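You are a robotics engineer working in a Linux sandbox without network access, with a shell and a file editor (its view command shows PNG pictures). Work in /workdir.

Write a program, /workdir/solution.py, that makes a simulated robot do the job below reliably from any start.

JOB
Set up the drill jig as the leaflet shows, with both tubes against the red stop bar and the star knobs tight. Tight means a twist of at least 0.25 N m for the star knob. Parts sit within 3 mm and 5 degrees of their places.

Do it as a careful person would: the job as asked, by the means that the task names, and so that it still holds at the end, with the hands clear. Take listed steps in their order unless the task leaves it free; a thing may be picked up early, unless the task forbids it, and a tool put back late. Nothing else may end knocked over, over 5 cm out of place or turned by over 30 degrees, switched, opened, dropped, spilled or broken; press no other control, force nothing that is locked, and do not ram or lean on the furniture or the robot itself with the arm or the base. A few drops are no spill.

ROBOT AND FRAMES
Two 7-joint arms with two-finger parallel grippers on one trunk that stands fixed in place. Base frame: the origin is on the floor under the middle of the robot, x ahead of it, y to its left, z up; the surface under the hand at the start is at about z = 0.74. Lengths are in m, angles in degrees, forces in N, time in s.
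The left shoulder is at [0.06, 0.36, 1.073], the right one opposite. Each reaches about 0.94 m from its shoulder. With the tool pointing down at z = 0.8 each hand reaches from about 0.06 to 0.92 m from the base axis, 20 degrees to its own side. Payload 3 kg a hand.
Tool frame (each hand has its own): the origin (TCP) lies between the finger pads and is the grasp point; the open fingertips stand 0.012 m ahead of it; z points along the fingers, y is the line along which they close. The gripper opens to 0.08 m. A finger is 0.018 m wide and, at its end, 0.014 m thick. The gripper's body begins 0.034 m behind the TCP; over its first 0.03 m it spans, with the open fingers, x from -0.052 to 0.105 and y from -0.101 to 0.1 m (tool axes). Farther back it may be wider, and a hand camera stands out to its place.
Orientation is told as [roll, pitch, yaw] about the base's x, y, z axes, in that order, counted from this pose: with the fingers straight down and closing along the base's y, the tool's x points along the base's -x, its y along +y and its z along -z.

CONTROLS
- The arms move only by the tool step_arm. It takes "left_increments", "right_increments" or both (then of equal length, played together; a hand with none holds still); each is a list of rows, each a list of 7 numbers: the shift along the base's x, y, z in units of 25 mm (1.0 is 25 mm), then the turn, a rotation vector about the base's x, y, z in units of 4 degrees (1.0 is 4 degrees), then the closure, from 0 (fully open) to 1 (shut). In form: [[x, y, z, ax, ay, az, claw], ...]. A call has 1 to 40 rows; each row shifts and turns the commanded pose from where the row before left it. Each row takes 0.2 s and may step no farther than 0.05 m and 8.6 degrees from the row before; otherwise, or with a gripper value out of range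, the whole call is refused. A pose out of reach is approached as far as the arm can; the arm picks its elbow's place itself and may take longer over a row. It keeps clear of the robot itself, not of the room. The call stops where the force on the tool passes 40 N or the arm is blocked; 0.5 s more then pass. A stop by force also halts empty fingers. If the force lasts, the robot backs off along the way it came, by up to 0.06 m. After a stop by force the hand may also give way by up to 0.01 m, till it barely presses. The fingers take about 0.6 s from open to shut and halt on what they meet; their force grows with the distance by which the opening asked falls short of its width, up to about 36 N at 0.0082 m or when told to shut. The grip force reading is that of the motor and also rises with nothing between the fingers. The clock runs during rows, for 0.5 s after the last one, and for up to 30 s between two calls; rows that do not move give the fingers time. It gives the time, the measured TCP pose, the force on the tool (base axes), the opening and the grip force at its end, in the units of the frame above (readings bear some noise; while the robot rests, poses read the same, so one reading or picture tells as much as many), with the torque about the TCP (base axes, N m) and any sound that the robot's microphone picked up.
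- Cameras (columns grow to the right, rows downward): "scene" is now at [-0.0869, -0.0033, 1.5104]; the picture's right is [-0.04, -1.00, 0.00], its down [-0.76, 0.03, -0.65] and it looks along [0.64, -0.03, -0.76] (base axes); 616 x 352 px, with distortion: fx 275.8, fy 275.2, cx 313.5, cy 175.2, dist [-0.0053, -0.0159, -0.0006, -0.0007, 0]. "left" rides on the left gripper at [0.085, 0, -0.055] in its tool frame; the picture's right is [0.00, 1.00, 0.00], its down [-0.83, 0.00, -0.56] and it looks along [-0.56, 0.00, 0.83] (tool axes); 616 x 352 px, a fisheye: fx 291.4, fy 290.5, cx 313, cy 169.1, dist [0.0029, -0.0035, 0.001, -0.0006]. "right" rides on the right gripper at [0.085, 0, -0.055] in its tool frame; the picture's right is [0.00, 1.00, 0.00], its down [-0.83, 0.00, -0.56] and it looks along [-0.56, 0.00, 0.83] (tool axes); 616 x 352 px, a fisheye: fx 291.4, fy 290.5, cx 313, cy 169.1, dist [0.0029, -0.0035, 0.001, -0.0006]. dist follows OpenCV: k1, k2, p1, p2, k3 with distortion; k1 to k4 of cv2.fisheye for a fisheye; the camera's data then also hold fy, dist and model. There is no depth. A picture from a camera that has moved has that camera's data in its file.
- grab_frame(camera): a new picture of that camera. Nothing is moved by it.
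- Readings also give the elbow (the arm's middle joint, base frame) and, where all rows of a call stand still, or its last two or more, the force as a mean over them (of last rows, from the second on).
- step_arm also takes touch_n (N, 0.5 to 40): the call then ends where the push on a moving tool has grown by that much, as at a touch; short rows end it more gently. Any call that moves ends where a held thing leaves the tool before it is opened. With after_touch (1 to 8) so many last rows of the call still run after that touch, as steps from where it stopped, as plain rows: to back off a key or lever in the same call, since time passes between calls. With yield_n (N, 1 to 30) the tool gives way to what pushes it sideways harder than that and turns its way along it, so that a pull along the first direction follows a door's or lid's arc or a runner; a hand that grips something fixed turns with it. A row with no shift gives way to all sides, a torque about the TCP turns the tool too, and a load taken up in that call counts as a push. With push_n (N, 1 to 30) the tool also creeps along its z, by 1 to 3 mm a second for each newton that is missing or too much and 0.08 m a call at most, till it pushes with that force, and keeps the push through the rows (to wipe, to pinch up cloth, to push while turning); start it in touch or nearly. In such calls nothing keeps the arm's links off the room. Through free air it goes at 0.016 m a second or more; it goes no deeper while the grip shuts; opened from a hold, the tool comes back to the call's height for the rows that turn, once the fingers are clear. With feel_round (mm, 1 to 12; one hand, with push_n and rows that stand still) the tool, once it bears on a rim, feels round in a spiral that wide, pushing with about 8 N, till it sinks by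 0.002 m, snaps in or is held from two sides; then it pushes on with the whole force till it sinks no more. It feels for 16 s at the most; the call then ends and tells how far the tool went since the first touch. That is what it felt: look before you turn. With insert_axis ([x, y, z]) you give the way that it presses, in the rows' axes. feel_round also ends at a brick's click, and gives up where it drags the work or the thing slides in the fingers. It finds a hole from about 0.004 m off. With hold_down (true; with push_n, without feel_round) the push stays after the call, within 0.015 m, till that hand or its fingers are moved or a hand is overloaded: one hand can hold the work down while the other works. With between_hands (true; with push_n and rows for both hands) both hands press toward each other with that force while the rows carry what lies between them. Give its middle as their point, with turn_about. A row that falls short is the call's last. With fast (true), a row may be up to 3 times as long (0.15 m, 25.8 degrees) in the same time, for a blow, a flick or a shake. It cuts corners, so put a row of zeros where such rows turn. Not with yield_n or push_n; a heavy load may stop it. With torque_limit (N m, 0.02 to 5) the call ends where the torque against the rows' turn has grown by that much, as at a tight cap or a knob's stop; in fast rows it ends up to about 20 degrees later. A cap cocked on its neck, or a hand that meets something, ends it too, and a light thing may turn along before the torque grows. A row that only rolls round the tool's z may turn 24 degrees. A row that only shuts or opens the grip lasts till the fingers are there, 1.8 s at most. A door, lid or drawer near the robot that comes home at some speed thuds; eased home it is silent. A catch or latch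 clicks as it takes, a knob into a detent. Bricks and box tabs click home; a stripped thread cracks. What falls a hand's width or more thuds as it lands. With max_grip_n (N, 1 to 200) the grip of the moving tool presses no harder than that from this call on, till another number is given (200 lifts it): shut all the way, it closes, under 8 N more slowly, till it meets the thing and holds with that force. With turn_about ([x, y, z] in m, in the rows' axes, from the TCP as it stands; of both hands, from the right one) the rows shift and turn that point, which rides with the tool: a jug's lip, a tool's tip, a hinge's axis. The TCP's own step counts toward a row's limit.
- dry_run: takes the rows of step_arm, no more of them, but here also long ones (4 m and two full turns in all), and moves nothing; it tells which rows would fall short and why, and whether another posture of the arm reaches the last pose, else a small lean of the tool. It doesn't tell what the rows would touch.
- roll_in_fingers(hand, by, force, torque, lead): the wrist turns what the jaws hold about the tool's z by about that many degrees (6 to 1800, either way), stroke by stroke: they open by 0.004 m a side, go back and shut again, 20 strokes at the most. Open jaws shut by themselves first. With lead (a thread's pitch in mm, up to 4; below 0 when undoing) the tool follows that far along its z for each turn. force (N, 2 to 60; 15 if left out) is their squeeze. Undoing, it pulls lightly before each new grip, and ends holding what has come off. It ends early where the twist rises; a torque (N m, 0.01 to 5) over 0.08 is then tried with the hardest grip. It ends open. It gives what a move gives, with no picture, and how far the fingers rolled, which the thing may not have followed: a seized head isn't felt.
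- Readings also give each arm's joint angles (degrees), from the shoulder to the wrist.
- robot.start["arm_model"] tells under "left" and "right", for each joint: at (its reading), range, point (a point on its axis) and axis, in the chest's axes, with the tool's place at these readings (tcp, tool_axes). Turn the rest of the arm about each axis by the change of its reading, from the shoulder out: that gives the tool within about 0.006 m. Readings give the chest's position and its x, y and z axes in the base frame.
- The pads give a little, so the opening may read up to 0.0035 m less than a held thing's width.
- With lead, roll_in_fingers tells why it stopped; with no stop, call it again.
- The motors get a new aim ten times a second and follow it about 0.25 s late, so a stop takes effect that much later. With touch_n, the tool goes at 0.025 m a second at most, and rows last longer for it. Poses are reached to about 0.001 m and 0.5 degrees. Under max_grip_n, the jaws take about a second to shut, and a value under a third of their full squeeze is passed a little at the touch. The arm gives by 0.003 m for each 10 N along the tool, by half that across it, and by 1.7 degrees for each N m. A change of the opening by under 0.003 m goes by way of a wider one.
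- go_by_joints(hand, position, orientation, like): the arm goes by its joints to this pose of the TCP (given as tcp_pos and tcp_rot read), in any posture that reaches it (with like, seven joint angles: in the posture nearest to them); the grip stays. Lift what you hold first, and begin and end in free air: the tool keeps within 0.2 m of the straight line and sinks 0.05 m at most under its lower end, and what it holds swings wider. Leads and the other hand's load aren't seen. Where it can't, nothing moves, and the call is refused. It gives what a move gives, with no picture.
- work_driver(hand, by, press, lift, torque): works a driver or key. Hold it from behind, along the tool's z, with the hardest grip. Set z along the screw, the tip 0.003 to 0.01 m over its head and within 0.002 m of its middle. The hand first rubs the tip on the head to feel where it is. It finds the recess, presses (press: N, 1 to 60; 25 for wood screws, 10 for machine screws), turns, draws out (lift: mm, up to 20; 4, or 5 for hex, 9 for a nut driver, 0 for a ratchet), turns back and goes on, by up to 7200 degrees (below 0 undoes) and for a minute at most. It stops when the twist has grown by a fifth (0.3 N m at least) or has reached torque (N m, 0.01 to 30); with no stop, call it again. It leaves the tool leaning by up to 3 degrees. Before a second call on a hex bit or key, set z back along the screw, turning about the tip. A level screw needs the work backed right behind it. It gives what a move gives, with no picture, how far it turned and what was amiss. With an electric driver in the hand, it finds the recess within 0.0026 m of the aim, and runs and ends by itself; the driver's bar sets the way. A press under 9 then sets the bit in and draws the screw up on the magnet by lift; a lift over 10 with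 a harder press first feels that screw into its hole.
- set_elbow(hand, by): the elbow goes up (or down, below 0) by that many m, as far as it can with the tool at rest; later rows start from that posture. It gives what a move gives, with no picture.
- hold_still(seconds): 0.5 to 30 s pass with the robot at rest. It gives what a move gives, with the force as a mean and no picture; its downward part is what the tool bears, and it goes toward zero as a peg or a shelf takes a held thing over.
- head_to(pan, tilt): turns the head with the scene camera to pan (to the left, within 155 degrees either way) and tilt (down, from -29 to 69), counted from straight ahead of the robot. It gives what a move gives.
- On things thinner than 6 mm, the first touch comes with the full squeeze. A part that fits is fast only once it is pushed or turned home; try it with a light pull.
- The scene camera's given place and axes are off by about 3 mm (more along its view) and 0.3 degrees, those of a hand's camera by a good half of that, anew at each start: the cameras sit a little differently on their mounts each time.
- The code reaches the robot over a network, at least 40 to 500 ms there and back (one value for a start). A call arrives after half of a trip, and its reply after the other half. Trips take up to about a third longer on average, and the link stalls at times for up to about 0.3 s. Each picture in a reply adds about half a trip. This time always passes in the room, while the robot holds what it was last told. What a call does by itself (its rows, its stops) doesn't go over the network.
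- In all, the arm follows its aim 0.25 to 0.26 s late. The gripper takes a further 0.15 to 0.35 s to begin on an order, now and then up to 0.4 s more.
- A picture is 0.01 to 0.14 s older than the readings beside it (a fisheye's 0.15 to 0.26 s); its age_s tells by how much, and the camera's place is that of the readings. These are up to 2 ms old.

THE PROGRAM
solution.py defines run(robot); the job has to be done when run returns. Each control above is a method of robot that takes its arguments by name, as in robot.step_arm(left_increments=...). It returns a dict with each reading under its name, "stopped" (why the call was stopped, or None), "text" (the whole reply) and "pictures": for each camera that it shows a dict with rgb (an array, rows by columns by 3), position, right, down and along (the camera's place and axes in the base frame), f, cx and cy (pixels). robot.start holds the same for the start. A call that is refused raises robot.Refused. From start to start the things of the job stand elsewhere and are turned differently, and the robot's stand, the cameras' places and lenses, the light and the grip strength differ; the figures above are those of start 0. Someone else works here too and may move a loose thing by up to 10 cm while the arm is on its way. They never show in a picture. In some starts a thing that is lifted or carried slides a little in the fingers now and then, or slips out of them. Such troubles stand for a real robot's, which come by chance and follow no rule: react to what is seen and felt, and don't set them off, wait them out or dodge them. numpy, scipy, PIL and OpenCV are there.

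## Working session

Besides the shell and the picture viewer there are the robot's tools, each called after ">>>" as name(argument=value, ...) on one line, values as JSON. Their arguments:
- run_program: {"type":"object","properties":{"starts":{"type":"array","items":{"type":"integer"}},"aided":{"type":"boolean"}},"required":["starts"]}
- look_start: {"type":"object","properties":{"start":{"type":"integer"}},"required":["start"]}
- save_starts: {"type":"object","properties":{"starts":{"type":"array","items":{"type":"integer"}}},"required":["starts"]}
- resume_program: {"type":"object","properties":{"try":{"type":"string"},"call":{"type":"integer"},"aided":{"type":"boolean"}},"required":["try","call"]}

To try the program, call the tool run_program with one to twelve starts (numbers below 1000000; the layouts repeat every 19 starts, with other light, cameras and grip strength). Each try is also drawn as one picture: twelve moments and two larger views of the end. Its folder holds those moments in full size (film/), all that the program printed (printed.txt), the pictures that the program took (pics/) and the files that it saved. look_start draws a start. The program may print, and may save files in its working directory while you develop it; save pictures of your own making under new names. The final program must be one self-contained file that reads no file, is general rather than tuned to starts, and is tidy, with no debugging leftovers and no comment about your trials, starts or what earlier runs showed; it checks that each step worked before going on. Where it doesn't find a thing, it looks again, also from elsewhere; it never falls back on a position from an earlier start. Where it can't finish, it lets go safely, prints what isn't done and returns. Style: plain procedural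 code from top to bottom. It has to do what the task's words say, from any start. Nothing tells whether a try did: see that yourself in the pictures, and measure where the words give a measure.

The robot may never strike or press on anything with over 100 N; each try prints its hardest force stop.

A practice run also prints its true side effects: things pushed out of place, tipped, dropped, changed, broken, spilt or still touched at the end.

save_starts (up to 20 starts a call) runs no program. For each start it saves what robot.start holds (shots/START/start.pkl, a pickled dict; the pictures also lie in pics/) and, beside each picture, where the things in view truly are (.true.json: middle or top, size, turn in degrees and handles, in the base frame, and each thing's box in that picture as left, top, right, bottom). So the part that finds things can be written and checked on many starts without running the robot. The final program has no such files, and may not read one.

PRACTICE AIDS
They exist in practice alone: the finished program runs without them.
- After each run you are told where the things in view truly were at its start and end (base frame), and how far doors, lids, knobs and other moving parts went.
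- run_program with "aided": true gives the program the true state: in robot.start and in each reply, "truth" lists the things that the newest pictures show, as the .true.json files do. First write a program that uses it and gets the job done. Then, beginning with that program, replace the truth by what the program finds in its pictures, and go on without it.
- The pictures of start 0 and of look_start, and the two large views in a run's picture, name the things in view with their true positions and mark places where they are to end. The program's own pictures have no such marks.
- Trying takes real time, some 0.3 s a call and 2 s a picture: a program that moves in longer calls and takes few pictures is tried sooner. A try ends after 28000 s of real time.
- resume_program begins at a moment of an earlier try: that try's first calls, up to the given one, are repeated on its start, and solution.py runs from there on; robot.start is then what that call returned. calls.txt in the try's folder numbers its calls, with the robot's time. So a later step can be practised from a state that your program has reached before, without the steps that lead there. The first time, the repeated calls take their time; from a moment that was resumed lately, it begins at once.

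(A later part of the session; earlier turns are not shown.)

```bash
cd /workdir && ls && wc -l src/*.py && ls runs | tail -5 && cat runs/017_start50/log.txt | cut -c1-260 | tail -120
```

```text
dev
my
pics
runs
shots
solution.py
src
start0
  279 src/10_geometry.py
  214 src/20_camera.py
   57 src/25_room.py
  230 src/30_arm.py
  224 src/35_find.py
  154 src/40_setup.py
  204 src/50_plan.py
  260 src/60_handle.py
   97 src/70_job.py
 1719 total
016_start30
016_start33
016_start37
017_start38
017_start50
[534 1059s] do_step  -> True cpu53
[534 1059s] do_step ((strap, 0, -42, 42.7, 90))
 [534 1059s] plan  -> None 
 [534 1059s] take_stock 
 [577 1125s] take_stock  -> None cpu8
 [577 1125s]     strap:looseP[705.3, 43.0, 740.0][0, 0, 22]
 [577 1125s]     star knob:looseP[448.5, -249.7, 745.0][0, 0, 30]
 [577 1125s]     star knob:looseP[574.0, -496.3, 740.0][0, 0, 15]
 [577 1125s]     brass bush:looseP[417.8, 2.6, 740.0][0, 0, 0]
 [577 1125s]     brass bush:looseP[469.3, -158.9, 763.0][180, 0, 180]
 [577 1125s]     black bush:looseP[514.6, -486.3, 740.0][0, 0, 1]
 [577 1125s]     black bush:looseP[436.2, -394.9, 749.2][86, 90, 0]
 [577 1125s] missing {}
 [577 1125s] plan  -> (8.46, strap:looseP[705.3, 43.0, 740.0][0, 0, 22], {left c0.5 w26/56 P[705.3, 43.0, 755.0][0, 0, -38]}, {left c0.0 w26/33 P[404.9, -89.1, 755.0][0, 0, 30]}, False) 
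 [577 1125s] move_part 
   [580 1139s] refit strap 1 moved [-1.4  3.1  0. ] [ 0.  -0.  -0.1] score 0.48 P[703.9, 46.1, 740.0][0, 0, 22]
  [580 1139s] pick_up  -> None 
 [580 1139s] move_part  -> False 
 [580 1139s] find_again (strap:looseP[705.3, 43.0, 740.0][0, 0, 22], P[568.9, -41.2, 798.7][0, 0, 90])
  [592 1160s] find_parts (strap:looseP[700.5, 54.7, 740.0][0, 0, 22])
  [592 1160s] take_stock 
  [635 1230s] take_stock  -> None cpu9
  [635 1230s]     strap:looseP[700.8, 54.3, 740.0][0, 0, 22]
  [635 1230s]     star knob:looseP[448.2, -249.5, 745.0][0, 0, 30]
  [635 1230s]     star knob:looseP[574.0, -496.2, 740.0][0, 0, 15]
  [635 1230s]     brass bush:looseP[418.1, 2.2, 740.0][0, 0, -1]
  [635 1230s]     brass bush:looseP[469.3, -158.8, 763.0][180, 0, 180]
  [635 1230s]     black bush:looseP[514.7, -486.1, 740.0][0, 0, 0]
  [635 1230s]     black bush:looseP[436.6, -395.0, 749.2][87, 90, 0]
  [635 1230s] missing {}
 [635 1230s] find_again  -> None cpu12
 [635 1230s] plan  -> (8.46, strap:looseP[700.8, 54.3, 740.0][0, 0, 22], {right c0.5 w26/56 P[700.8, 54.3, 755.0][0, 0, 142]}, {right c0.0 w26/33 P[404.9, -89.1, 755.0][0, 0, -150]}, False) 
 [635 1230s] move_part 
   [638 1246s] refit strap 1 moved [-0.   0.4  0. ] [0.  0.  0.1] score 0.25 P[700.8, 54.7, 740.0][0, 0, 23]
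  [638 1246s] pick_up  -> None 
 [638 1246s] move_part  -> False 
 [638 1246s] find_again (strap:looseP[700.8, 54.3, 740.0][0, 0, 22], P[568.9, -41.2, 798.7][0, 0, 90])
  [651 1270s] find_parts (strap:looseP[700.4, 54.7, 740.0][0, 0, 23])
  [651 1270s] take_stock 
  [694 1338s] take_stock  -> None cpu8
  [694 1338s]     strap:looseP[700.6, 54.4, 740.0][0, 0, 22]
  [694 1338s]     star knob:looseP[448.3, -249.5, 745.0][0, 0, 30]
  [694 1338s]     star knob:looseP[574.3, -496.4, 740.0][0, 0, 15]
  [694 1338s]     brass bush:looseP[417.9, 2.5, 740.0][0, 0, 0]
  [694 1338s]     brass bush:looseP[469.1, -158.8, 763.0][180, 0, -180]
  [694 1338s]     black bush:looseP[514.9, -486.3, 740.0][0, 0, 0]
  [694 1338s]     black bush:looseP[436.3, -394.9, 749.2][86, 90, 0]
  [694 1338s] missing {}
 [694 1338s] find_again  -> None cpu11
 [694 1338s] plan  -> (8.46, strap:looseP[700.6, 54.4, 740.0][0, 0, 22], {right c0.5 w26/56 P[700.6, 54.4, 755.0][0, 0, 142]}, {right c0.0 w26/33 P[404.9, -89.1, 755.0][0, 0, -150]}, False) 
 [694 1338s] move_part 
   [697 1353s] refit strap 1 moved [ 0. -0.  0.] [0.  0.  0.1] score 0.22 P[700.7, 54.3, 740.0][0, 0, 23]
  [697 1353s] pick_up  -> None 
 [697 1353s] move_part  -> False 
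 [697 1353s] find_again (strap:looseP[700.6, 54.4, 740.0][0, 0, 22], P[568.9, -41.2, 798.7][0, 0, 90])
  [710 1379s] find_parts (strap:looseP[700.5, 54.7, 740.0][0, 0, 22])
  [710 1379s] take_stock 
  [753 1445s] take_stock  -> None cpu8
  [753 1445s]     strap:looseP[700.7, 54.5, 740.0][0, 0, 22]
  [753 1445s]     star knob:looseP[448.3, -249.6, 745.0][0, 0, 30]
  [753 1445s]     star knob:looseP[574.1, -496.3, 740.0][0, 0, 15]
  [753 1445s]     brass bush:looseP[417.9, 2.2, 740.0][0, 0, 0]
  [753 1445s]     brass bush:looseP[469.4, -158.7, 763.0][180, 0, -179]
  [753 1445s]     black bush:looseP[514.7, -486.1, 740.0][0, 0, 0]
  [753 1445s]     black bush:looseP[436.6, -394.9, 749.2][87, 90, 0]
  [753 1445s] missing {}
 [753 1445s] find_again  -> None cpu11
 [753 1445s] take_stock 
 [795 1513s] take_stock  -> None cpu8
 [795 1513s]     strap:looseP[700.6, 54.4, 740.0][0, 0, 22]
 [795 1513s]     star knob:looseP[448.4, -249.5, 745.0][0, 0, 31]
 [795 1513s]     star knob:looseP[574.0, -496.4, 740.0][0, 0, 15]
 [795 1513s]     brass bush:looseP[418.0, 2.1, 740.0][0, 0, 0]
 [795 1513s]     brass bush:looseP[469.2, -159.0, 763.0][180, 0, -180]
 [795 1513s]     black bush:looseP[514.7, -486.3, 740.0][0, 0, 0]
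 [795 1513s]     black bush:looseP[436.7, -395.0, 749.2][87, 90, 0]
 [795 1513s] missing {}
 [795 1513s] plan  -> (8.46, strap:looseP[700.6, 54.4, 740.0][0, 0, 22], {right c0.5 w26/56 P[700.6, 54.4, 755.0][0, 0, 142]}, {right c0.0 w26/33 P[404.9, -89.1, 755.0][0, 0, -150]}, False) 
 [795 1513s] move_part 
   [800 1531s] refit strap 1 moved [-0.3  1.2  0. ] [-0.   0.   0.1] score 0.27 P[700.3, 55.5, 740.0][0, 0, 22]
  [800 1531s] pick_up  -> None 
 [800 1531s] move_part  -> False 
 [800 1531s] find_again (strap:looseP[700.6, 54.4, 740.0][0, 0, 22], P[568.9, -41.2, 798.7][0, 0, 90])
  [813 1555s] find_parts (strap:looseP[700.5, 54.7, 740.0][0, 0, 22])
  [813 1555s] take_stock 
  [856 1623s] take_stock  -> None cpu8
  [856 1623s]     strap:looseP[700.4, 54.5, 740.0][0, 0, 22]
  [856 1623s]     star knob:looseP[448.5, -249.3, 745.0][0, 0, 30]
  [856 1623s]     star knob:looseP[574.2, -496.2, 740.0][0, 0, 16]
  [856 1623s]     brass bush:looseP[417.8, 2.2, 740.0][0, 0, 0]
  [856 1623s]     brass bush:looseP[469.6, -158.9, 763.0][180, 0, -179]
  [856 1623s]     black bush:looseP[514.9, -486.4, 740.0][0, 0, 0]
  [856 1623s]     black bush:looseP[436.7, -395.0, 749.2][86, 90, 0]
  [856 1623s] missing {}
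 [856 1623s] find_again  -> None cpu11
 [856 1623s] plan  -> (8.46, strap:looseP[700.4, 54.5, 740.0][0, 0, 22], {right c0.5 w26/56 P[700.4, 54.5, 755.0][0, 0, 142]}, {right c0.0 w26/33 P[404.9, -89.1, 755.0][0, 0, -150]}, False) 
 [856 1623s] move_part 
   [859 1638s] refit strap 1 moved [0.3 0.1 0. ] [0.  0.  0.1] score 0.26 P[700.7, 54.6, 740.0][0, 0, 22]
  [859 1638s] pick_up  -> None 
 [859 1638s] move_part  -> False 
 [859 1638s] find_again (strap:looseP[700.4, 54.5, 740.0][0, 0, 22], P[568.9, -41.2, 798.7][0, 0, 90])
  [872 1662s] find_parts (strap:looseP[700.7, 54.6, 740.0][0, 0, 23])
  [872 1662s] take_stock 
  [915 1728s] take_stock  -> None cpu8
  [915 1728s]     strap:looseP[700.8, 54.6, 740.0][0, 0, 22]
  [915 1728s]     star knob:looseP[448.4, -249.6, 745.0][0, 0, 31]
  [915 1728s]     star knob:looseP[574.1, -496.3, 740.0][0, 0, 15]
  [915 1728s]     brass bush:looseP[417.8, 2.4, 740.0][0, 0, 0]
  [915 1728s]     brass bush:looseP[469.3, -158.9, 763.0][180, 0, -180]
  [915 1728s]     black bush:looseP[514.7, -486.2, 740.0][0, 0, 0]
  [915 1728s]     black bush:looseP[436.7, -395.0, 749.2][86, 90, 0]
  [915 1728s] missing {}
 [915 1728s] find_again  -> None cpu11
 [915 1728s] plan  -> (8.46, strap:looseP[700.8, 54.6, 740.0][0, 0, 22], {right c0.5 w26/56 P[700.8, 54.6, 755.0][0, 0, 142]}, {right c0.0 w26/33 P[404.9, -89.1, 755.0][0, 0, -150]}, False) 
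 [915 1728s] move_part 
   [918 1743s] refit strap 1 moved [-0.3  0.5  0. ] [-0.  0.  0.] score 0.25 P[700.5, 55.0, 740.0][0, 0, 22]
  [918 1743s] pick_up  -> None 
 [918 1743s] move_part  -> False 
[918 1743s] do_step  -> False cpu84
[920 1749s] END
```

```bash
cd /workdir && cat src/00*.py 2>/dev/null; cat src/10_geometry.py src/20_camera.py src/25_room.py
```

```text
"""Sets up the drill jig as its leaflet shows.

Order: four saddles, stop bar, two tubes, two straps, two black bushes, two brass bushes, two
star knobs. Things are found by fitting their known shapes to camera pictures. Poses are 4 x 4
matrices in metres; shapes are given in millimetres.
"""
import itertools
import math
import re

import cv2
import numpy as np
from scipy.spatial import ConvexHull
from scipy.spatial.transform import Rotation

MM = 0.001
CELL = 2 * MM
HANDS = ("left", "right")
SIDE = {"left": 1, "right": -1}
DOWN = np.diag([-1.0, 1.0, -1.0, 1.0])

# What the program knows at the moment: the last readings, calibration, and the things found.
world = {}


# ---------------------------------------------------------------------------- poses

def shift(x=0.0, y=0.0, z=0.0):
    pose = np.eye(4)
    pose[:3, 3] = x, y, z
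    return pose


def spin(vector):
    """The pose turned by a rotation vector in radians."""
    pose = np.eye(4)
    pose[:3, :3] = cv2.Rodrigues(np.asarray(vector, float))[0]
    return pose


def turn(axis, degrees):
    return spin(np.eye(3)["xyz".index(axis)] * math.radians(degrees))


def inverse(pose):
    return np.linalg.inv(pose)


def apply(pose, points):
    return points @ pose[:3, :3].T + pose[:3, 3]


def placed_at(pose, place):
    pose = pose.copy()
    pose[:3, 3] = place
    return pose


def turn_between(a, b):
    """The rotation vector in degrees (base axes) that takes pose a to pose b."""
    return Rotation.from_matrix(b[:3, :3] @ a[:3, :3].T).as_rotvec(degrees=True)


def length(vector):
    return float(np.linalg.norm(vector))


def unit(vectors):
    return vectors / (np.linalg.norm(vectors, axis=-1, keepdims=True) + 1e-12)


def angle(a, b):
    return math.degrees(math.acos(np.clip(unit(a) @ unit(b), -1, 1)))


def heading(vector):
    return math.degrees(math.atan2(vector[1], vector[0]))


# ---------------------------------------------------------------------------- shapes

def prism(outline, low, high, axis=2, smooth=False):
    """An outline drawn out along an axis: its edges, and the planes of its convex hull."""
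    outline = np.array(outline, float)
    following = np.roll(outline, -1, 0)
    if np.sum(outline[:, 0] * following[:, 1] - outline[:, 1] * following[:, 0]) < 0:
        outline = outline[::-1]
    axes = np.roll(np.eye(3), 2 - axis, axis=0)
    foot, top = (np.c_[outline, np.full(len(outline), z)] @ axes * MM for z in (low, high))
    run = np.roll(foot, -1, 0) - foot
    walls = unit(np.cross(run, axes[2]))
    edges = []
    for i, wall in enumerate(walls):
        edges.append((foot[i], foot[i] + run[i], wall, -axes[2], False))
        edges.append((top[i], top[i] + run[i], wall, axes[2], False))
        edges.append((foot[i], top[i], wall, walls[i - 1], smooth))
    hull = ConvexHull(outline * MM).equations
    return {"edges": edges, "corners": np.vstack([foot, top]),
            "normals": np.vstack([hull[:, :2] @ axes[:2], -axes[2], axes[2]]),
            "offsets": np.r_[-hull[:, 2], -low * MM, high * MM]}


def block(x0, x1, y0, y1, z0, z1):
    return prism([(x0, y0), (x1, y0), (x1, y1), (x0, y1)], z0, z1)


def circle(a, b, radius, sides, lobe=0.0):
    around = np.arange(sides) * 2 * np.pi / sides
    radius = radius + lobe * np.cos(6 * around)
    return np.c_[a + radius * np.cos(around), b + radius * np.sin(around)]


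def rod(a, b, radius, low, high, axis=2, sides=24):
    return prism(circle(a, b, radius, sides), low, high, axis, smooth=True)


def rim(outline, level, axis=2, facing=1):
    """A line on a flat face, such as the mouth of a hole."""
    axes = np.roll(np.eye(3), 2 - axis, axis=0)
    points = np.c_[outline, np.full(len(outline), level)] @ axes * MM
    normal = facing * axes[2]
    return {"edges": [(points[i - 1], points[i], normal, normal, False) for i in range(len(points))]}


def inside(solids, points):
    found = np.zeros(len(points), bool)
    for solid in solids:
        found |= (points @ solid["normals"].T < solid["offsets"]).all(1)
    return found


def hidden(solids, eye, points):
    """Which points the solids hide from the eye."""
    found = np.zeros(len(points), bool)
    ways = unit(eye - points)
    for solid in solids:
        room = solid["offsets"] - 0.2 * MM - points @ solid["normals"].T
        slope = ways @ solid["normals"].T
        slope[np.abs(slope) < 1e-9] = 1e-9
        crossing = room / slope
        found |= np.where(slope < 0, crossing, 0).max(1).clip(0) < np.where(slope > 0, crossing, 9).min(1)
    return found


def shape(pieces, spacing=2.0):
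    """Solids and rims as one shape, with points spread along the edges that can be seen."""
    solids = [piece for piece in pieces if "normals" in piece]
    samples = []
    for piece in pieces:
        rows = []
        for start, end, face_a, face_b, smooth in piece["edges"]:
            count = max(1, round(length(end - start) / MM / spacing))
            rows += [np.r_[start + (i + 0.5) / count * (end - start), unit(end - start), face_a, face_b, smooth]
                     for i in range(count)]
        rows = np.array(rows)
        if "normals" in piece:
            others = [solid for solid in solids if solid is not piece]
            points, a, b = rows[:, :3], rows[:, 6:9], rows[:, 9:12]
            rows = rows[~(inside(others, points + (a - b) * 0.1 * MM) | inside(others, points + (b - a) * 0.1 * MM))]
        samples.append(rows)
    rows = np.vstack(samples)
    corners = np.vstack([solid["corners"] for solid in solids])
    middle = (corners.min(0) + corners.max(0)) / 2
    return {"points": rows[:, :3], "ways": rows[:, 3:6], "face_a": rows[:, 6:9], "face_b": rows[:, 9:12],
            "smooth": rows[:, 12] > 0, "solids": solids, "corners": corners, "middle": middle,
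            "radius": np.linalg.norm(corners - middle, axis=1).max()}


def skin(solids, spacing):
    """Points all over the surface of the solids."""
    points = []
    for solid in solids:
        for a, b, c in solid["corners"][ConvexHull(solid["corners"]).simplices]:
            count = math.ceil(max(length(b - a), length(c - a), length(c - b)) / (spacing * MM))
            points += [a + (i * (b - a) + j * (c - a)) / count
                       for i in range(count + 1) for j in range(count + 1 - i)]
    points = np.array(points)
    corners = np.vstack([solid["corners"] for solid in solids])
    return np.vstack([corners, points[np.unique(np.round(points / (spacing * MM)), axis=0, return_index=True)[1]]])


def eyelets(apart):
    return [piece for y in (-apart, apart) for piece in (rod(0, y, 6.75, 0, 8), rim(circle(0, y, 3.5, 12), 8))]


# A part's z points up as it sits in the jig and its y runs along its length.
BUSH = shape([rod(0, 0, 9.2, 11.5, 23), rod(0, 0, 5.8, 0, 11.5), rim(circle(0, 0, 3, 12), 23)])
SHAPES = {
    "saddle": shape([prism([(0, 0), (15 * s, 0), (15 * s, 30), (13.5 * s, 30), (0, 16.5)], -12, 12, 0)
                     for s in (1, -1)] + eyelets(20.6)),
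    "stop bar": shape([block(-8, 8, -50, 50, 0, 44.5)] + eyelets(55.6), 3),
    "tube": shape([rod(0, 0, 12.5, -100, 100, 1, 32), rim(circle(0, 0, 10.5, 24), 100, 1),
                   rim(circle(0, 0, 10.5, 24), -100, 1, -1)], 4),
    "strap": shape([block(-13, 13, -49, 49, 4, 16)]
                   + [prism([(a * s, 0), (b * s, 0), (c * s, 4), (a * s, 4)], -13, 13, 0)
                      for s in (1, -1) for a, b, c in ((49, 44.6, 40.6), (19, 23.4, 27.4))]
                   + [rim(circle(0, y, radius, 16), level, 2, facing) for level, facing in ((16, 1), (4, -1))
                      for y, radius in ((-34, 6.3), (0, 4.3), (34, 6.3))], 3),
    "black bush": BUSH,
    "brass bush": BUSH,
    "star knob": shape([prism(circle(0, 0, 17.4, 48, -1.15), 25, 34.5, smooth=True),
                        prism(circle(0, 0, 15.6, 48, -1.05), 34.5, 37, smooth=True), rod(0, 0, 7, 0, 25)]),
}


def resting(form, attitude):
    """The pose in which the shape, so turned, lies on the plane z = 0 with its middle over the origin."""
    x, y, _ = apply(attitude, form["middle"])
    return shift(-x, -y, -apply(attitude, form["corners"])[:, 2].min()) @ attitude


def middle_of(kind, pose):
    return apply(pose, SHAPES[kind]["middle"])


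def turned(kind, pose, degrees):
    """A part's pose after a turn about the vertical through its middle."""
    middle = middle_of(kind, pose)
    return shift(*middle) @ turn("z", degrees) @ shift(*-middle) @ pose


MATERIALS = {"stop bar": "red", "strap": "blue", "tube": "steel", "star knob": "black", "saddle": "grey",
             "brass bush": "brass", "black bush": "black", "plate": "grey", "small rack": "steel", "tube rack": "grey",
             "leaflet": "white"}
COUNTS = {"stop bar": 1, "strap": 2, "tube": 2, "star knob": 2, "saddle": 4, "brass bush": 2, "black bush": 2}
ROUND = ("black bush", "brass bush", "star knob")

# The ways in which a part can lie, as turns about its y axis, each with the turn about the vertical
# after which it looks the same again. The first is the way it sits in the jig.
LIES = {kind: [(resting(SHAPES[kind], turn("y", tip)), repeat) for tip, repeat in ways] for kind, ways in {
    "saddle": ((0, 180), (90, 360), (180, 180)),
    "stop bar": ((0, 180), (90, 360), (180, 180)),
    "tube": ((0, 180),),
    "strap": ((0, 180), (90, 360), (180, 180)),
    "black bush": ((0, 1), (90, 360), (180, 1)),
    "brass bush": ((0, 1), (90, 360), (180, 1)),
    "star knob": ((0, 60), (75, 360), (180, 60))}.items()}

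# The base plate has its origin in the middle of its top face, and its y points to the stop bar.
PLATE_THICKNESS = 16
PLATE = shape([block(-80, 80, -145, 145, -PLATE_THICKNESS, 0)]
              + [rod(0, y, 4, 0, 70, sides=16) for y in (-42, 42)]
              + [rod(x * s, y, 2.5, 0, 11, sides=10) for s in (1, -1)
                 for x, y in ((13.4, 80), (54.6, 80), (13.4, -80), (54.6, -80), (55.6, 108.5))]
              + [rod(70 * s, 135 * t, 6, 0, 4, sides=12) for s in (1, -1) for t in (1, -1)], 4)
SMALL_RACK = shape([block(-50, 10, -89, 89, 0, 5), block(10, 50, -89, 89, 0, 15)]
                   + [rim(circle(30, y, 6.5, 12), 15) for y in (-75, -25, 25, 75)]
                   + [rod(-31, y, 3, 5, 17, sides=8) for y in (-40, 40)]
                   + [rod(-35, y, 5, 5, 8, sides=12) for y in (-77, 77)], 5)
TUBE_RACK = shape([block(-57, 57, -68.5, 68.5, 0, 4)] + [rod(x, 0, 4.5, 4, 7, sides=12) for x in (-49, 49)]
                  + [prism([(z, s * x) for z, x in profile], y, y + 11, 1) for y in (-65, 54) for s in (1, -1)
                     for profile in ([(4, 53), (27, 53), (27, 44.7), (12.3, 30), (4, 30)],
                                     [(4, 0), (27, 0), (27, 15.3), (12.3, 30), (4, 30)])], 5)
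LEAFLET = shape([prism([(0, 0), (0, 3), (262, 143), (0, 180)], -210, 210, 1)], 10)
LEAFLET_FOOT = shape([block(0, 16, -210, 210, 0, 1)], 10)
BINS_BEHIND, BINS_HEIGHT = 0.288, 0.16
SHAPES.update({"plate": PLATE, "small rack": SMALL_RACK, "tube rack": TUBE_RACK, "leaflet": LEAFLET})


def fingers(opening):
    half = opening / MM / 2
    return [prism([(s * half, 12.3), (s * (half + 14.5), 12.3), (s * (half + 14.5), -4.5), (s * half, -4.5)],
                  -9, 9, 0) for s in (1, -1)] + [
            prism([(s * (half + 4), -4.5), (s * (half + 14.5), 10), (s * (half + 26), -21), (s * (half + 26), -35),
                   (s * (half + 4), -35)], -10.5, 10.5, 0) for s in (1, -1)]


# The gripper's body, the box on its back, the camera and the wrist, in the tool frame.
HAND_BODY = [prism([(-34, -19), (-34, 19), (-100, 32), (-126, 32), (-126, -32), (-100, -32)], -103, 103, 1),
             block(-53, -25, -19, 19, -82, -41),
             prism([(-46, 92), (-65, 106), (-80, 87), (-60, 72)], -15, 15, 1),
             rod(0, 0, 46, -200, -105, sides=12), block(-30, 30, 0, 92, -162, -116)]
FINGERTIP = 0.0123
FINGER_HALF_WIDTH = 0.009
PAD_CENTRE = 0.0045
CAMERA_PLACE = np.array([0.085, 0.0, -0.055])
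CAMERA_VIEW = np.array([-0.562, 0.0, 0.827])


# ---------------------------------------------------------------------------- pictures

def project(picture, points):
    """Pixel places of points given in the base frame."""
    x, y, z = np.moveaxis((points - picture["pose"][:3, 3]) @ picture["pose"][:3, :3], -1, 0)
    k = picture["dist"]
    if picture["model"] == "fisheye":
        off = np.hypot(x, y) + 1e-12
        theta = np.arctan2(off, z)
        t2 = theta * theta
        scale = theta * (1 + t2 * (k[0] + t2 * (k[1] + t2 * (k[2] + t2 * k[3])))) / off
        u, v = x * scale, y * scale
    else:
        a, b = x / np.maximum(z, MM), y / np.maximum(z, MM)
        r2 = np.minimum(a * a + b * b, 3)
        scale = 1 + r2 * (k[0] + r2 * (k[1] + r2 * k[4]))
        u = a * scale + 2 * k[2] * a * b + k[3] * (r2 + 2 * a * a)
        v = b * scale + k[2] * (r2 + 2 * b * b) + 2 * k[3] * a * b
    return np.stack([picture["cx"] + picture["f"] * u, picture["cy"] + picture["fy"] * v], -1)


def sample(image, pixels, how=cv2.INTER_LINEAR):
    """The image's values at pixel places of any layout; zero outside the image."""
    flat = pixels.reshape(-1, 2).astype(np.float32)
    padded = np.vstack([flat, np.zeros((-len(flat) % 256, 2), np.float32)]).reshape(-1, 256, 2)
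    values = cv2.remap(image, padded, None, how)
    return values.reshape(-1, *image.shape[2:])[:len(flat)].reshape(*pixels.shape[:-1], *image.shape[2:])


def silhouette(picture, solids, pose, grow=0):
    mask = np.zeros(picture["rgb"].shape[:2], np.uint8)
    for solid in solids:
        half = len(solid["corners"]) // 2
        ends = [np.arange(2 * half), np.r_[np.roll(np.arange(half), 1), np.roll(np.arange(half), 1) + half]]
        corners = apply(pose, solid["corners"])
        lines = [(corners[ends[0]], corners[ends[1]]), (corners[:half], corners[half:])]
        points = np.vstack([a + (b - a) * s for a, b in lines for s in np.arange(6) / 6])
        points = points[(points - picture["pose"][:3, 3]) @ picture["pose"][:3, 2] > 0]
        if len(points):
            cv2.fillConvexPoly(mask, cv2.convexHull(np.round(project(picture, points) * 8).astype(np.int32)), 1, shift=3)
    if grow:
        mask = cv2.dilate(mask, cv2.getStructuringElement(cv2.MORPH_ELLIPSE, (2 * grow + 1,) * 2))
    return mask > 0


def develop(raw, camera):
    """A picture with its corrected pose, its edge and colour maps, and the area free of the hand."""
    picture = {key: raw[key] for key in ("rgb", "f", "fy", "cx", "cy", "dist", "model")}
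    given = np.eye(4)
    given[:3] = np.array([raw["right"], raw["down"], raw["along"], raw["position"]]).T
    picture.update(camera=camera, given=given, pose=world["bias"][camera] @ given @ world["mount"][camera])
    rows, columns = np.indices(raw["rgb"].shape[:2])
    free = (np.minimum(rows, rows.max() - rows) > 3) & (np.minimum(columns, columns.max() - columns) > 3)
    if camera in HANDS:
        free &= np.hypot(columns - raw["cx"], rows - raw["cy"]) < raw["f"]
        free &= ~silhouette(picture, fingers(opening(camera)) + HAND_BODY[:1], tool_pose(camera), 3)
    picture["free"] = free.astype(np.float32)
    return analyse(picture)


def edge_map(tone):
    """Edges as vectors of twice their normal's angle, of a length from 0 to 1."""
    soft = cv2.GaussianBlur(tone, (0, 0), 0.6)
    gx, gy = (cv2.Sobel(soft, cv2.CV_32F, *order) / 8 for order in ((1, 0), (0, 1)))
    tensor = np.dstack([(gx * gx - gy * gy).sum(2), (2 * gx * gy).sum(2), (gx * gx + gy * gy).sum(2)])
    tensor = cv2.GaussianBlur(tensor, (0, 0), 0.8)
    return tensor[..., :2] / (tensor[..., 2:] + 25)


def analyse(picture):
    rgb = picture["rgb"].astype(np.float32)
    # Changes of hue count for more than changes of brightness, which may be mere shadows.
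    tone = 100 * np.log(rgb + 25)
    picture["tone"] = 3 * tone - 2 * tone.mean(2, keepdims=True)
    picture["edges"] = edge_map(picture["tone"]) * picture["free"][..., None]

    # Colours are measured against the bench's wood, which takes out the light and the colour cast.
    logs = np.log(cv2.GaussianBlur(rgb, (0, 0), 0.8) + 6)
    colour = np.dstack([logs[..., 0] - logs[..., 1], logs[..., 1] - logs[..., 2], logs.mean(2)])
    wood = ((np.abs(colour[..., 0] - 0.27) < 0.17) & (np.abs(colour[..., 1] - 0.45) < 0.25)
            & (colour[..., 2] > 3.8) & (picture["free"] > 0))
    if wood.mean() > 0.08:
        world["wood"][picture["camera"]] = np.median(colour[wood], axis=0)
    reference = world["wood"].get(picture["camera"], np.array([0.25, 0.42, 4.6]))
    picture["colour"] = (colour - reference).astype(np.float32)
    return picture


def ramp(values, zero, one):
    return np.clip((values - zero) / (one - zero), 0, 1)


def colour_map(picture, name):
    """How much each pixel looks like the named material, from 0 to 1."""
    if name not in picture:
        red, yellow, light = np.moveaxis(picture["colour"], -1, 0)
        plain = ramp(np.abs(red + 0.15), 0.35, 0.22) * ramp(yellow, -0.6, -0.48)
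        grey = plain * ramp(yellow, -0.06, -0.2)
        picture[name] = picture["free"] * {
            "not wood": lambda: 1 - ramp(np.abs(red), 0.16, 0.08) * ramp(np.abs(yellow), 0.22, 0.12),
            "red": lambda: ramp(red, 0.25, 0.45),
            "blue": lambda: ramp(red, -0.5, -0.7) * ramp(yellow, -0.4, -0.55),
            "grey": lambda: grey,
            "steel": lambda: grey * ramp(light, -0.95, -0.6),
            "white": lambda: grey * ramp(light, -0.05, 0.15),
            "black": lambda: plain * ramp(light, -0.35, -0.6) * ramp(yellow, 0.0, -0.15),
            "brass": lambda: ramp(yellow - 0.8 * red.clip(0), 0.04, 0.09) * ramp(np.abs(red), 0.3, 0.2),
        }[name]().astype(np.float32)
    return picture[name]


# ---------------------------------------------------------------------------- fitting shapes to pictures

def seen_edges(picture, form, pose, cover=()):
    """The shape's edge points in view: places, pixels, outward pixel normals, and which lie on the outline."""
    eye = picture["pose"][:3, 3]
    local_eye = apply(inverse(pose), eye)
    front_a, front_b = (np.sum((local_eye - form["points"]) * form[face], 1) > 0 for face in ("face_a", "face_b"))
    chosen = np.nonzero(np.where(form["smooth"], front_a != front_b, front_a | front_b))[0]
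    chosen = chosen[~hidden(form["solids"], local_eye, form["points"][chosen])]
    points = apply(pose, form["points"][chosen])
    keep = np.ones(len(points), bool)
    for other, other_pose in cover:
        back = inverse(other_pose)
        keep &= ~hidden(other["solids"], apply(back, eye), apply(back, points))
    chosen, points = chosen[keep], points[keep]
    pixels = project(picture, points)
    along = project(picture, points + form["ways"][chosen] @ pose[:3, :3].T * 0.2 * MM) - pixels
    normals = unit(np.c_[-along[:, 1], along[:, 0]])
    outward = (form["face_a"][chosen] + form["face_b"][chosen]) @ pose[:3, :3].T
    flip = np.sum((project(picture, points + outward * 0.2 * MM) - pixels) * normals, 1) < 0
    normals[flip] *= -1
    return points, pixels, normals, (front_a != front_b)[chosen]


def nearest_edges(picture, pixels, normals, reach):
    """How far along each normal the picture's edge lies, and how far it can be trusted."""
    steps = np.arange(-reach - 1, reach + 1.01, 0.5)
    line = pixels[:, None] + steps[None, :, None] * normals[:, None]
    across = np.c_[-normals[:, 1], normals[:, 0]][:, None]
    profile = sum(sample(picture["tone"], line + s * across, cv2.INTER_CUBIC) for s in (-1, 0, 1)) / 3
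    slope = np.linalg.norm(profile[:, 2:] - profile[:, :-2], axis=2)
    middle = slope[:, 1:-1]
    merit = middle * (middle >= slope[:, 2:]) * (middle >= slope[:, :-2]) * np.exp(-0.5 * (steps[2:-2] / reach) ** 2)
    best, row = merit.argmax(1), np.arange(len(pixels))
    before, peak, after = slope[row, best], slope[row, best + 1], slope[row, best + 2]
    offset = steps[best + 2] + 0.25 * np.clip((before - after) / (before - 2 * peak + after - 1e-6), -1, 1)
    usable = sample(picture["free"], pixels + offset[:, None] * normals) > 0.99
    return offset, ramp(peak, 2, 14) * usable * (merit.max(1) > 0)


def edge_equations(picture, form, pose, reach, cover):
    """Weighted equations between small shifts of the shape's points and the edges in the picture."""
    points, pixels, normals, _ = seen_edges(picture, form, pose, cover)
    usable = sample(picture["free"], pixels) > 0.99 if len(points) else np.zeros(0, bool)
    if not usable.any():
        return np.zeros((0, 3)), np.zeros((0, 3)), np.zeros(0), np.zeros(0)
    points, pixels, normals = points[usable], pixels[usable], normals[usable]
    offset, trust = nearest_edges(picture, pixels, normals, reach)
    gains = np.stack([np.sum((project(picture, points + step * 0.1 * MM) - pixels) * normals, 1) * 10
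                      for step in np.eye(3)], 1)
    return points, gains, offset, trust


def motion_gains(points, gains, centre, axes):
    """Pixels per millimetre along, and per degree about, three axes through a centre."""
    return np.c_[gains @ axes, np.cross(points - centre, gains) @ axes / MM * math.radians(1)]


def moved(pose, centre, axes, motion):
    return shift(*(centre + axes @ motion[:3] * MM)) @ spin(np.radians(axes @ motion[3:])) @ shift(*-centre) @ pose


def solve(rows, offset, trust, reach, spread, so_far):
    """One robust step; spread tells how far each unknown may be expected to move in all."""
    stiffness = np.diag(4 / (np.asarray(spread, float) + 1e-4) ** 2)
    step = np.zeros(len(so_far))
    for scale in (reach, reach / 2, reach / 4, reach / 4):
        weighted = rows.T * (trust / (1 + ((offset - rows @ step) / scale) ** 2))
        step = np.linalg.solve(weighted @ rows + stiffness, weighted @ offset - stiffness @ so_far)
    return step


def align(pictures, form, pose, spread, reaches=(4, 3, 2, 2), axes=np.eye(3), cover=()):
    """Moves the pose onto the edges in the pictures. Spread: mm along and degrees about the axes."""
    total = np.zeros(6)
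    for reach in reaches:
        centre = apply(pose, form["middle"])
        points, gains, offset, trust = (np.concatenate(part) for part in
                                        zip(*[edge_equations(p, form, pose, reach, cover) for p in pictures]))
        step = solve(motion_gains(points, gains, centre, axes), offset, trust, reach, spread, total)
        pose = moved(pose, centre, axes, step)
        total += step
    return pose


def likeness(picture, form, pose, material, offsets=np.zeros((1, 3)), cover=()):
    """For each offset of the pose: how well the edges agree, the colour inside and outside, and the share in view."""
    _, pixels, normals, outline = seen_edges(picture, form, pose, cover)
    if outline.sum() < 8:
        return np.zeros((4, len(offsets)))
    if len(offsets) > 1:
        pixels, normals, outline = (part[::len(outline) // 120 + 1] for part in (pixels, normals, outline))
    centre = apply(pose, form["middle"])
    pixels = pixels + (project(picture, centre + offsets) - project(picture, centre))[:, None]
    doubled = np.c_[normals[:, 0] ** 2 - normals[:, 1] ** 2, 2 * normals[:, 0] * normals[:, 1]]
    weight = np.where(outline, 1.0, 0.5) * (sample(picture["free"], pixels) > 0.99)
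    edge = np.sum(np.sum(sample(picture["edges"], pixels) * doubled, 2) * weight, 1) / (weight.sum(1) + 5)
    paint = colour_map(picture, material)
    share = weight * outline
    inner, outer = (np.sum(sample(paint, pixels + s * normals) * share, 1) / (share.sum(1) + 3) for s in (-2.5, 3.0))
    return np.array([edge, inner, outer, (weight > 0).mean(1)])


# ---------------------------------------------------------------------------- room for the hand

MARGINS = (0, 2, 4, 6, 8, 12)
BODY_POINTS = np.vstack([skin(HAND_BODY[:3], 7), skin(HAND_BODY[3:], 14)])
FINGER_POINTS = skin(fingers(0.02), 4)


def cells_of(points):
    """Row and column of each point in the maps of heights."""
    corner = world["plate"][:2, 3] - (0.45, 0.8)
    return np.clip(np.round((points[..., :2] - corner) / CELL).astype(int), 0, (499, 799))


def places_of(cells):
    return world["plate"][:2, 3] - (0.45, 0.8) + cells * CELL


def height_maps(things):
    """How high the things reach over each cell of the bench, once for each margin round them."""
    heights = np.full((500, 800), world["table"], np.float32)
    heights[cells_of(world["plate"][:3, 3] + BINS_BEHIND)[0]:] += BINS_HEIGHT
    for thing in things:
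        pose = thing["pose"]
        for solid in SHAPES[thing["kind"]]["solids"]:
            span = cells_of(apply(pose, solid["corners"]))
            box = tuple(slice(low, high + 1) for low, high in zip(span.min(0), span.max(0)))
            normals = solid["normals"] @ pose[:3, :3].T
            room = solid["offsets"] + normals @ pose[:3, 3] - places_of(np.dstack(np.mgrid[box])) @ normals[:, :2].T
            slope = np.where(np.abs(normals[:, 2]) < 1e-6, 1e-6, normals[:, 2])
            top, bottom = (room / slope)[..., slope > 0].min(-1), (room / slope)[..., slope < 0].max(-1)
            heights[box] = np.maximum(heights[box], np.where(top > bottom, top, 0))
    return [cv2.dilate(heights, cv2.getStructuringElement(cv2.MORPH_ELLIPSE, (margin + 1,) * 2)) for margin in MARGINS]


def room_under(points, heights):
    rows, columns = cells_of(points).T
    return points[:, 2] - heights[rows, columns]


def hand_points(width):
    spread = FINGER_POINTS + np.sign(FINGER_POINTS) * (0, width / 2 - 0.01, 0)
    return np.vstack([spread, BODY_POINTS])


def clearance(pose, width, maps):
    """By how many millimetres sideways the hand, so far open, clears the things; below zero where it meets one."""
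    points = apply(pose, hand_points(width))
    lowest = points[:, 2] - np.where(np.arange(len(points)) < len(FINGER_POINTS), 1, 3) * MM
    rows, columns = cells_of(points).T
    clear = -1
    for margin, heights in zip(MARGINS, maps):
        if (lowest < heights[rows, columns]).any():
            break
        clear = margin
    return clear
```

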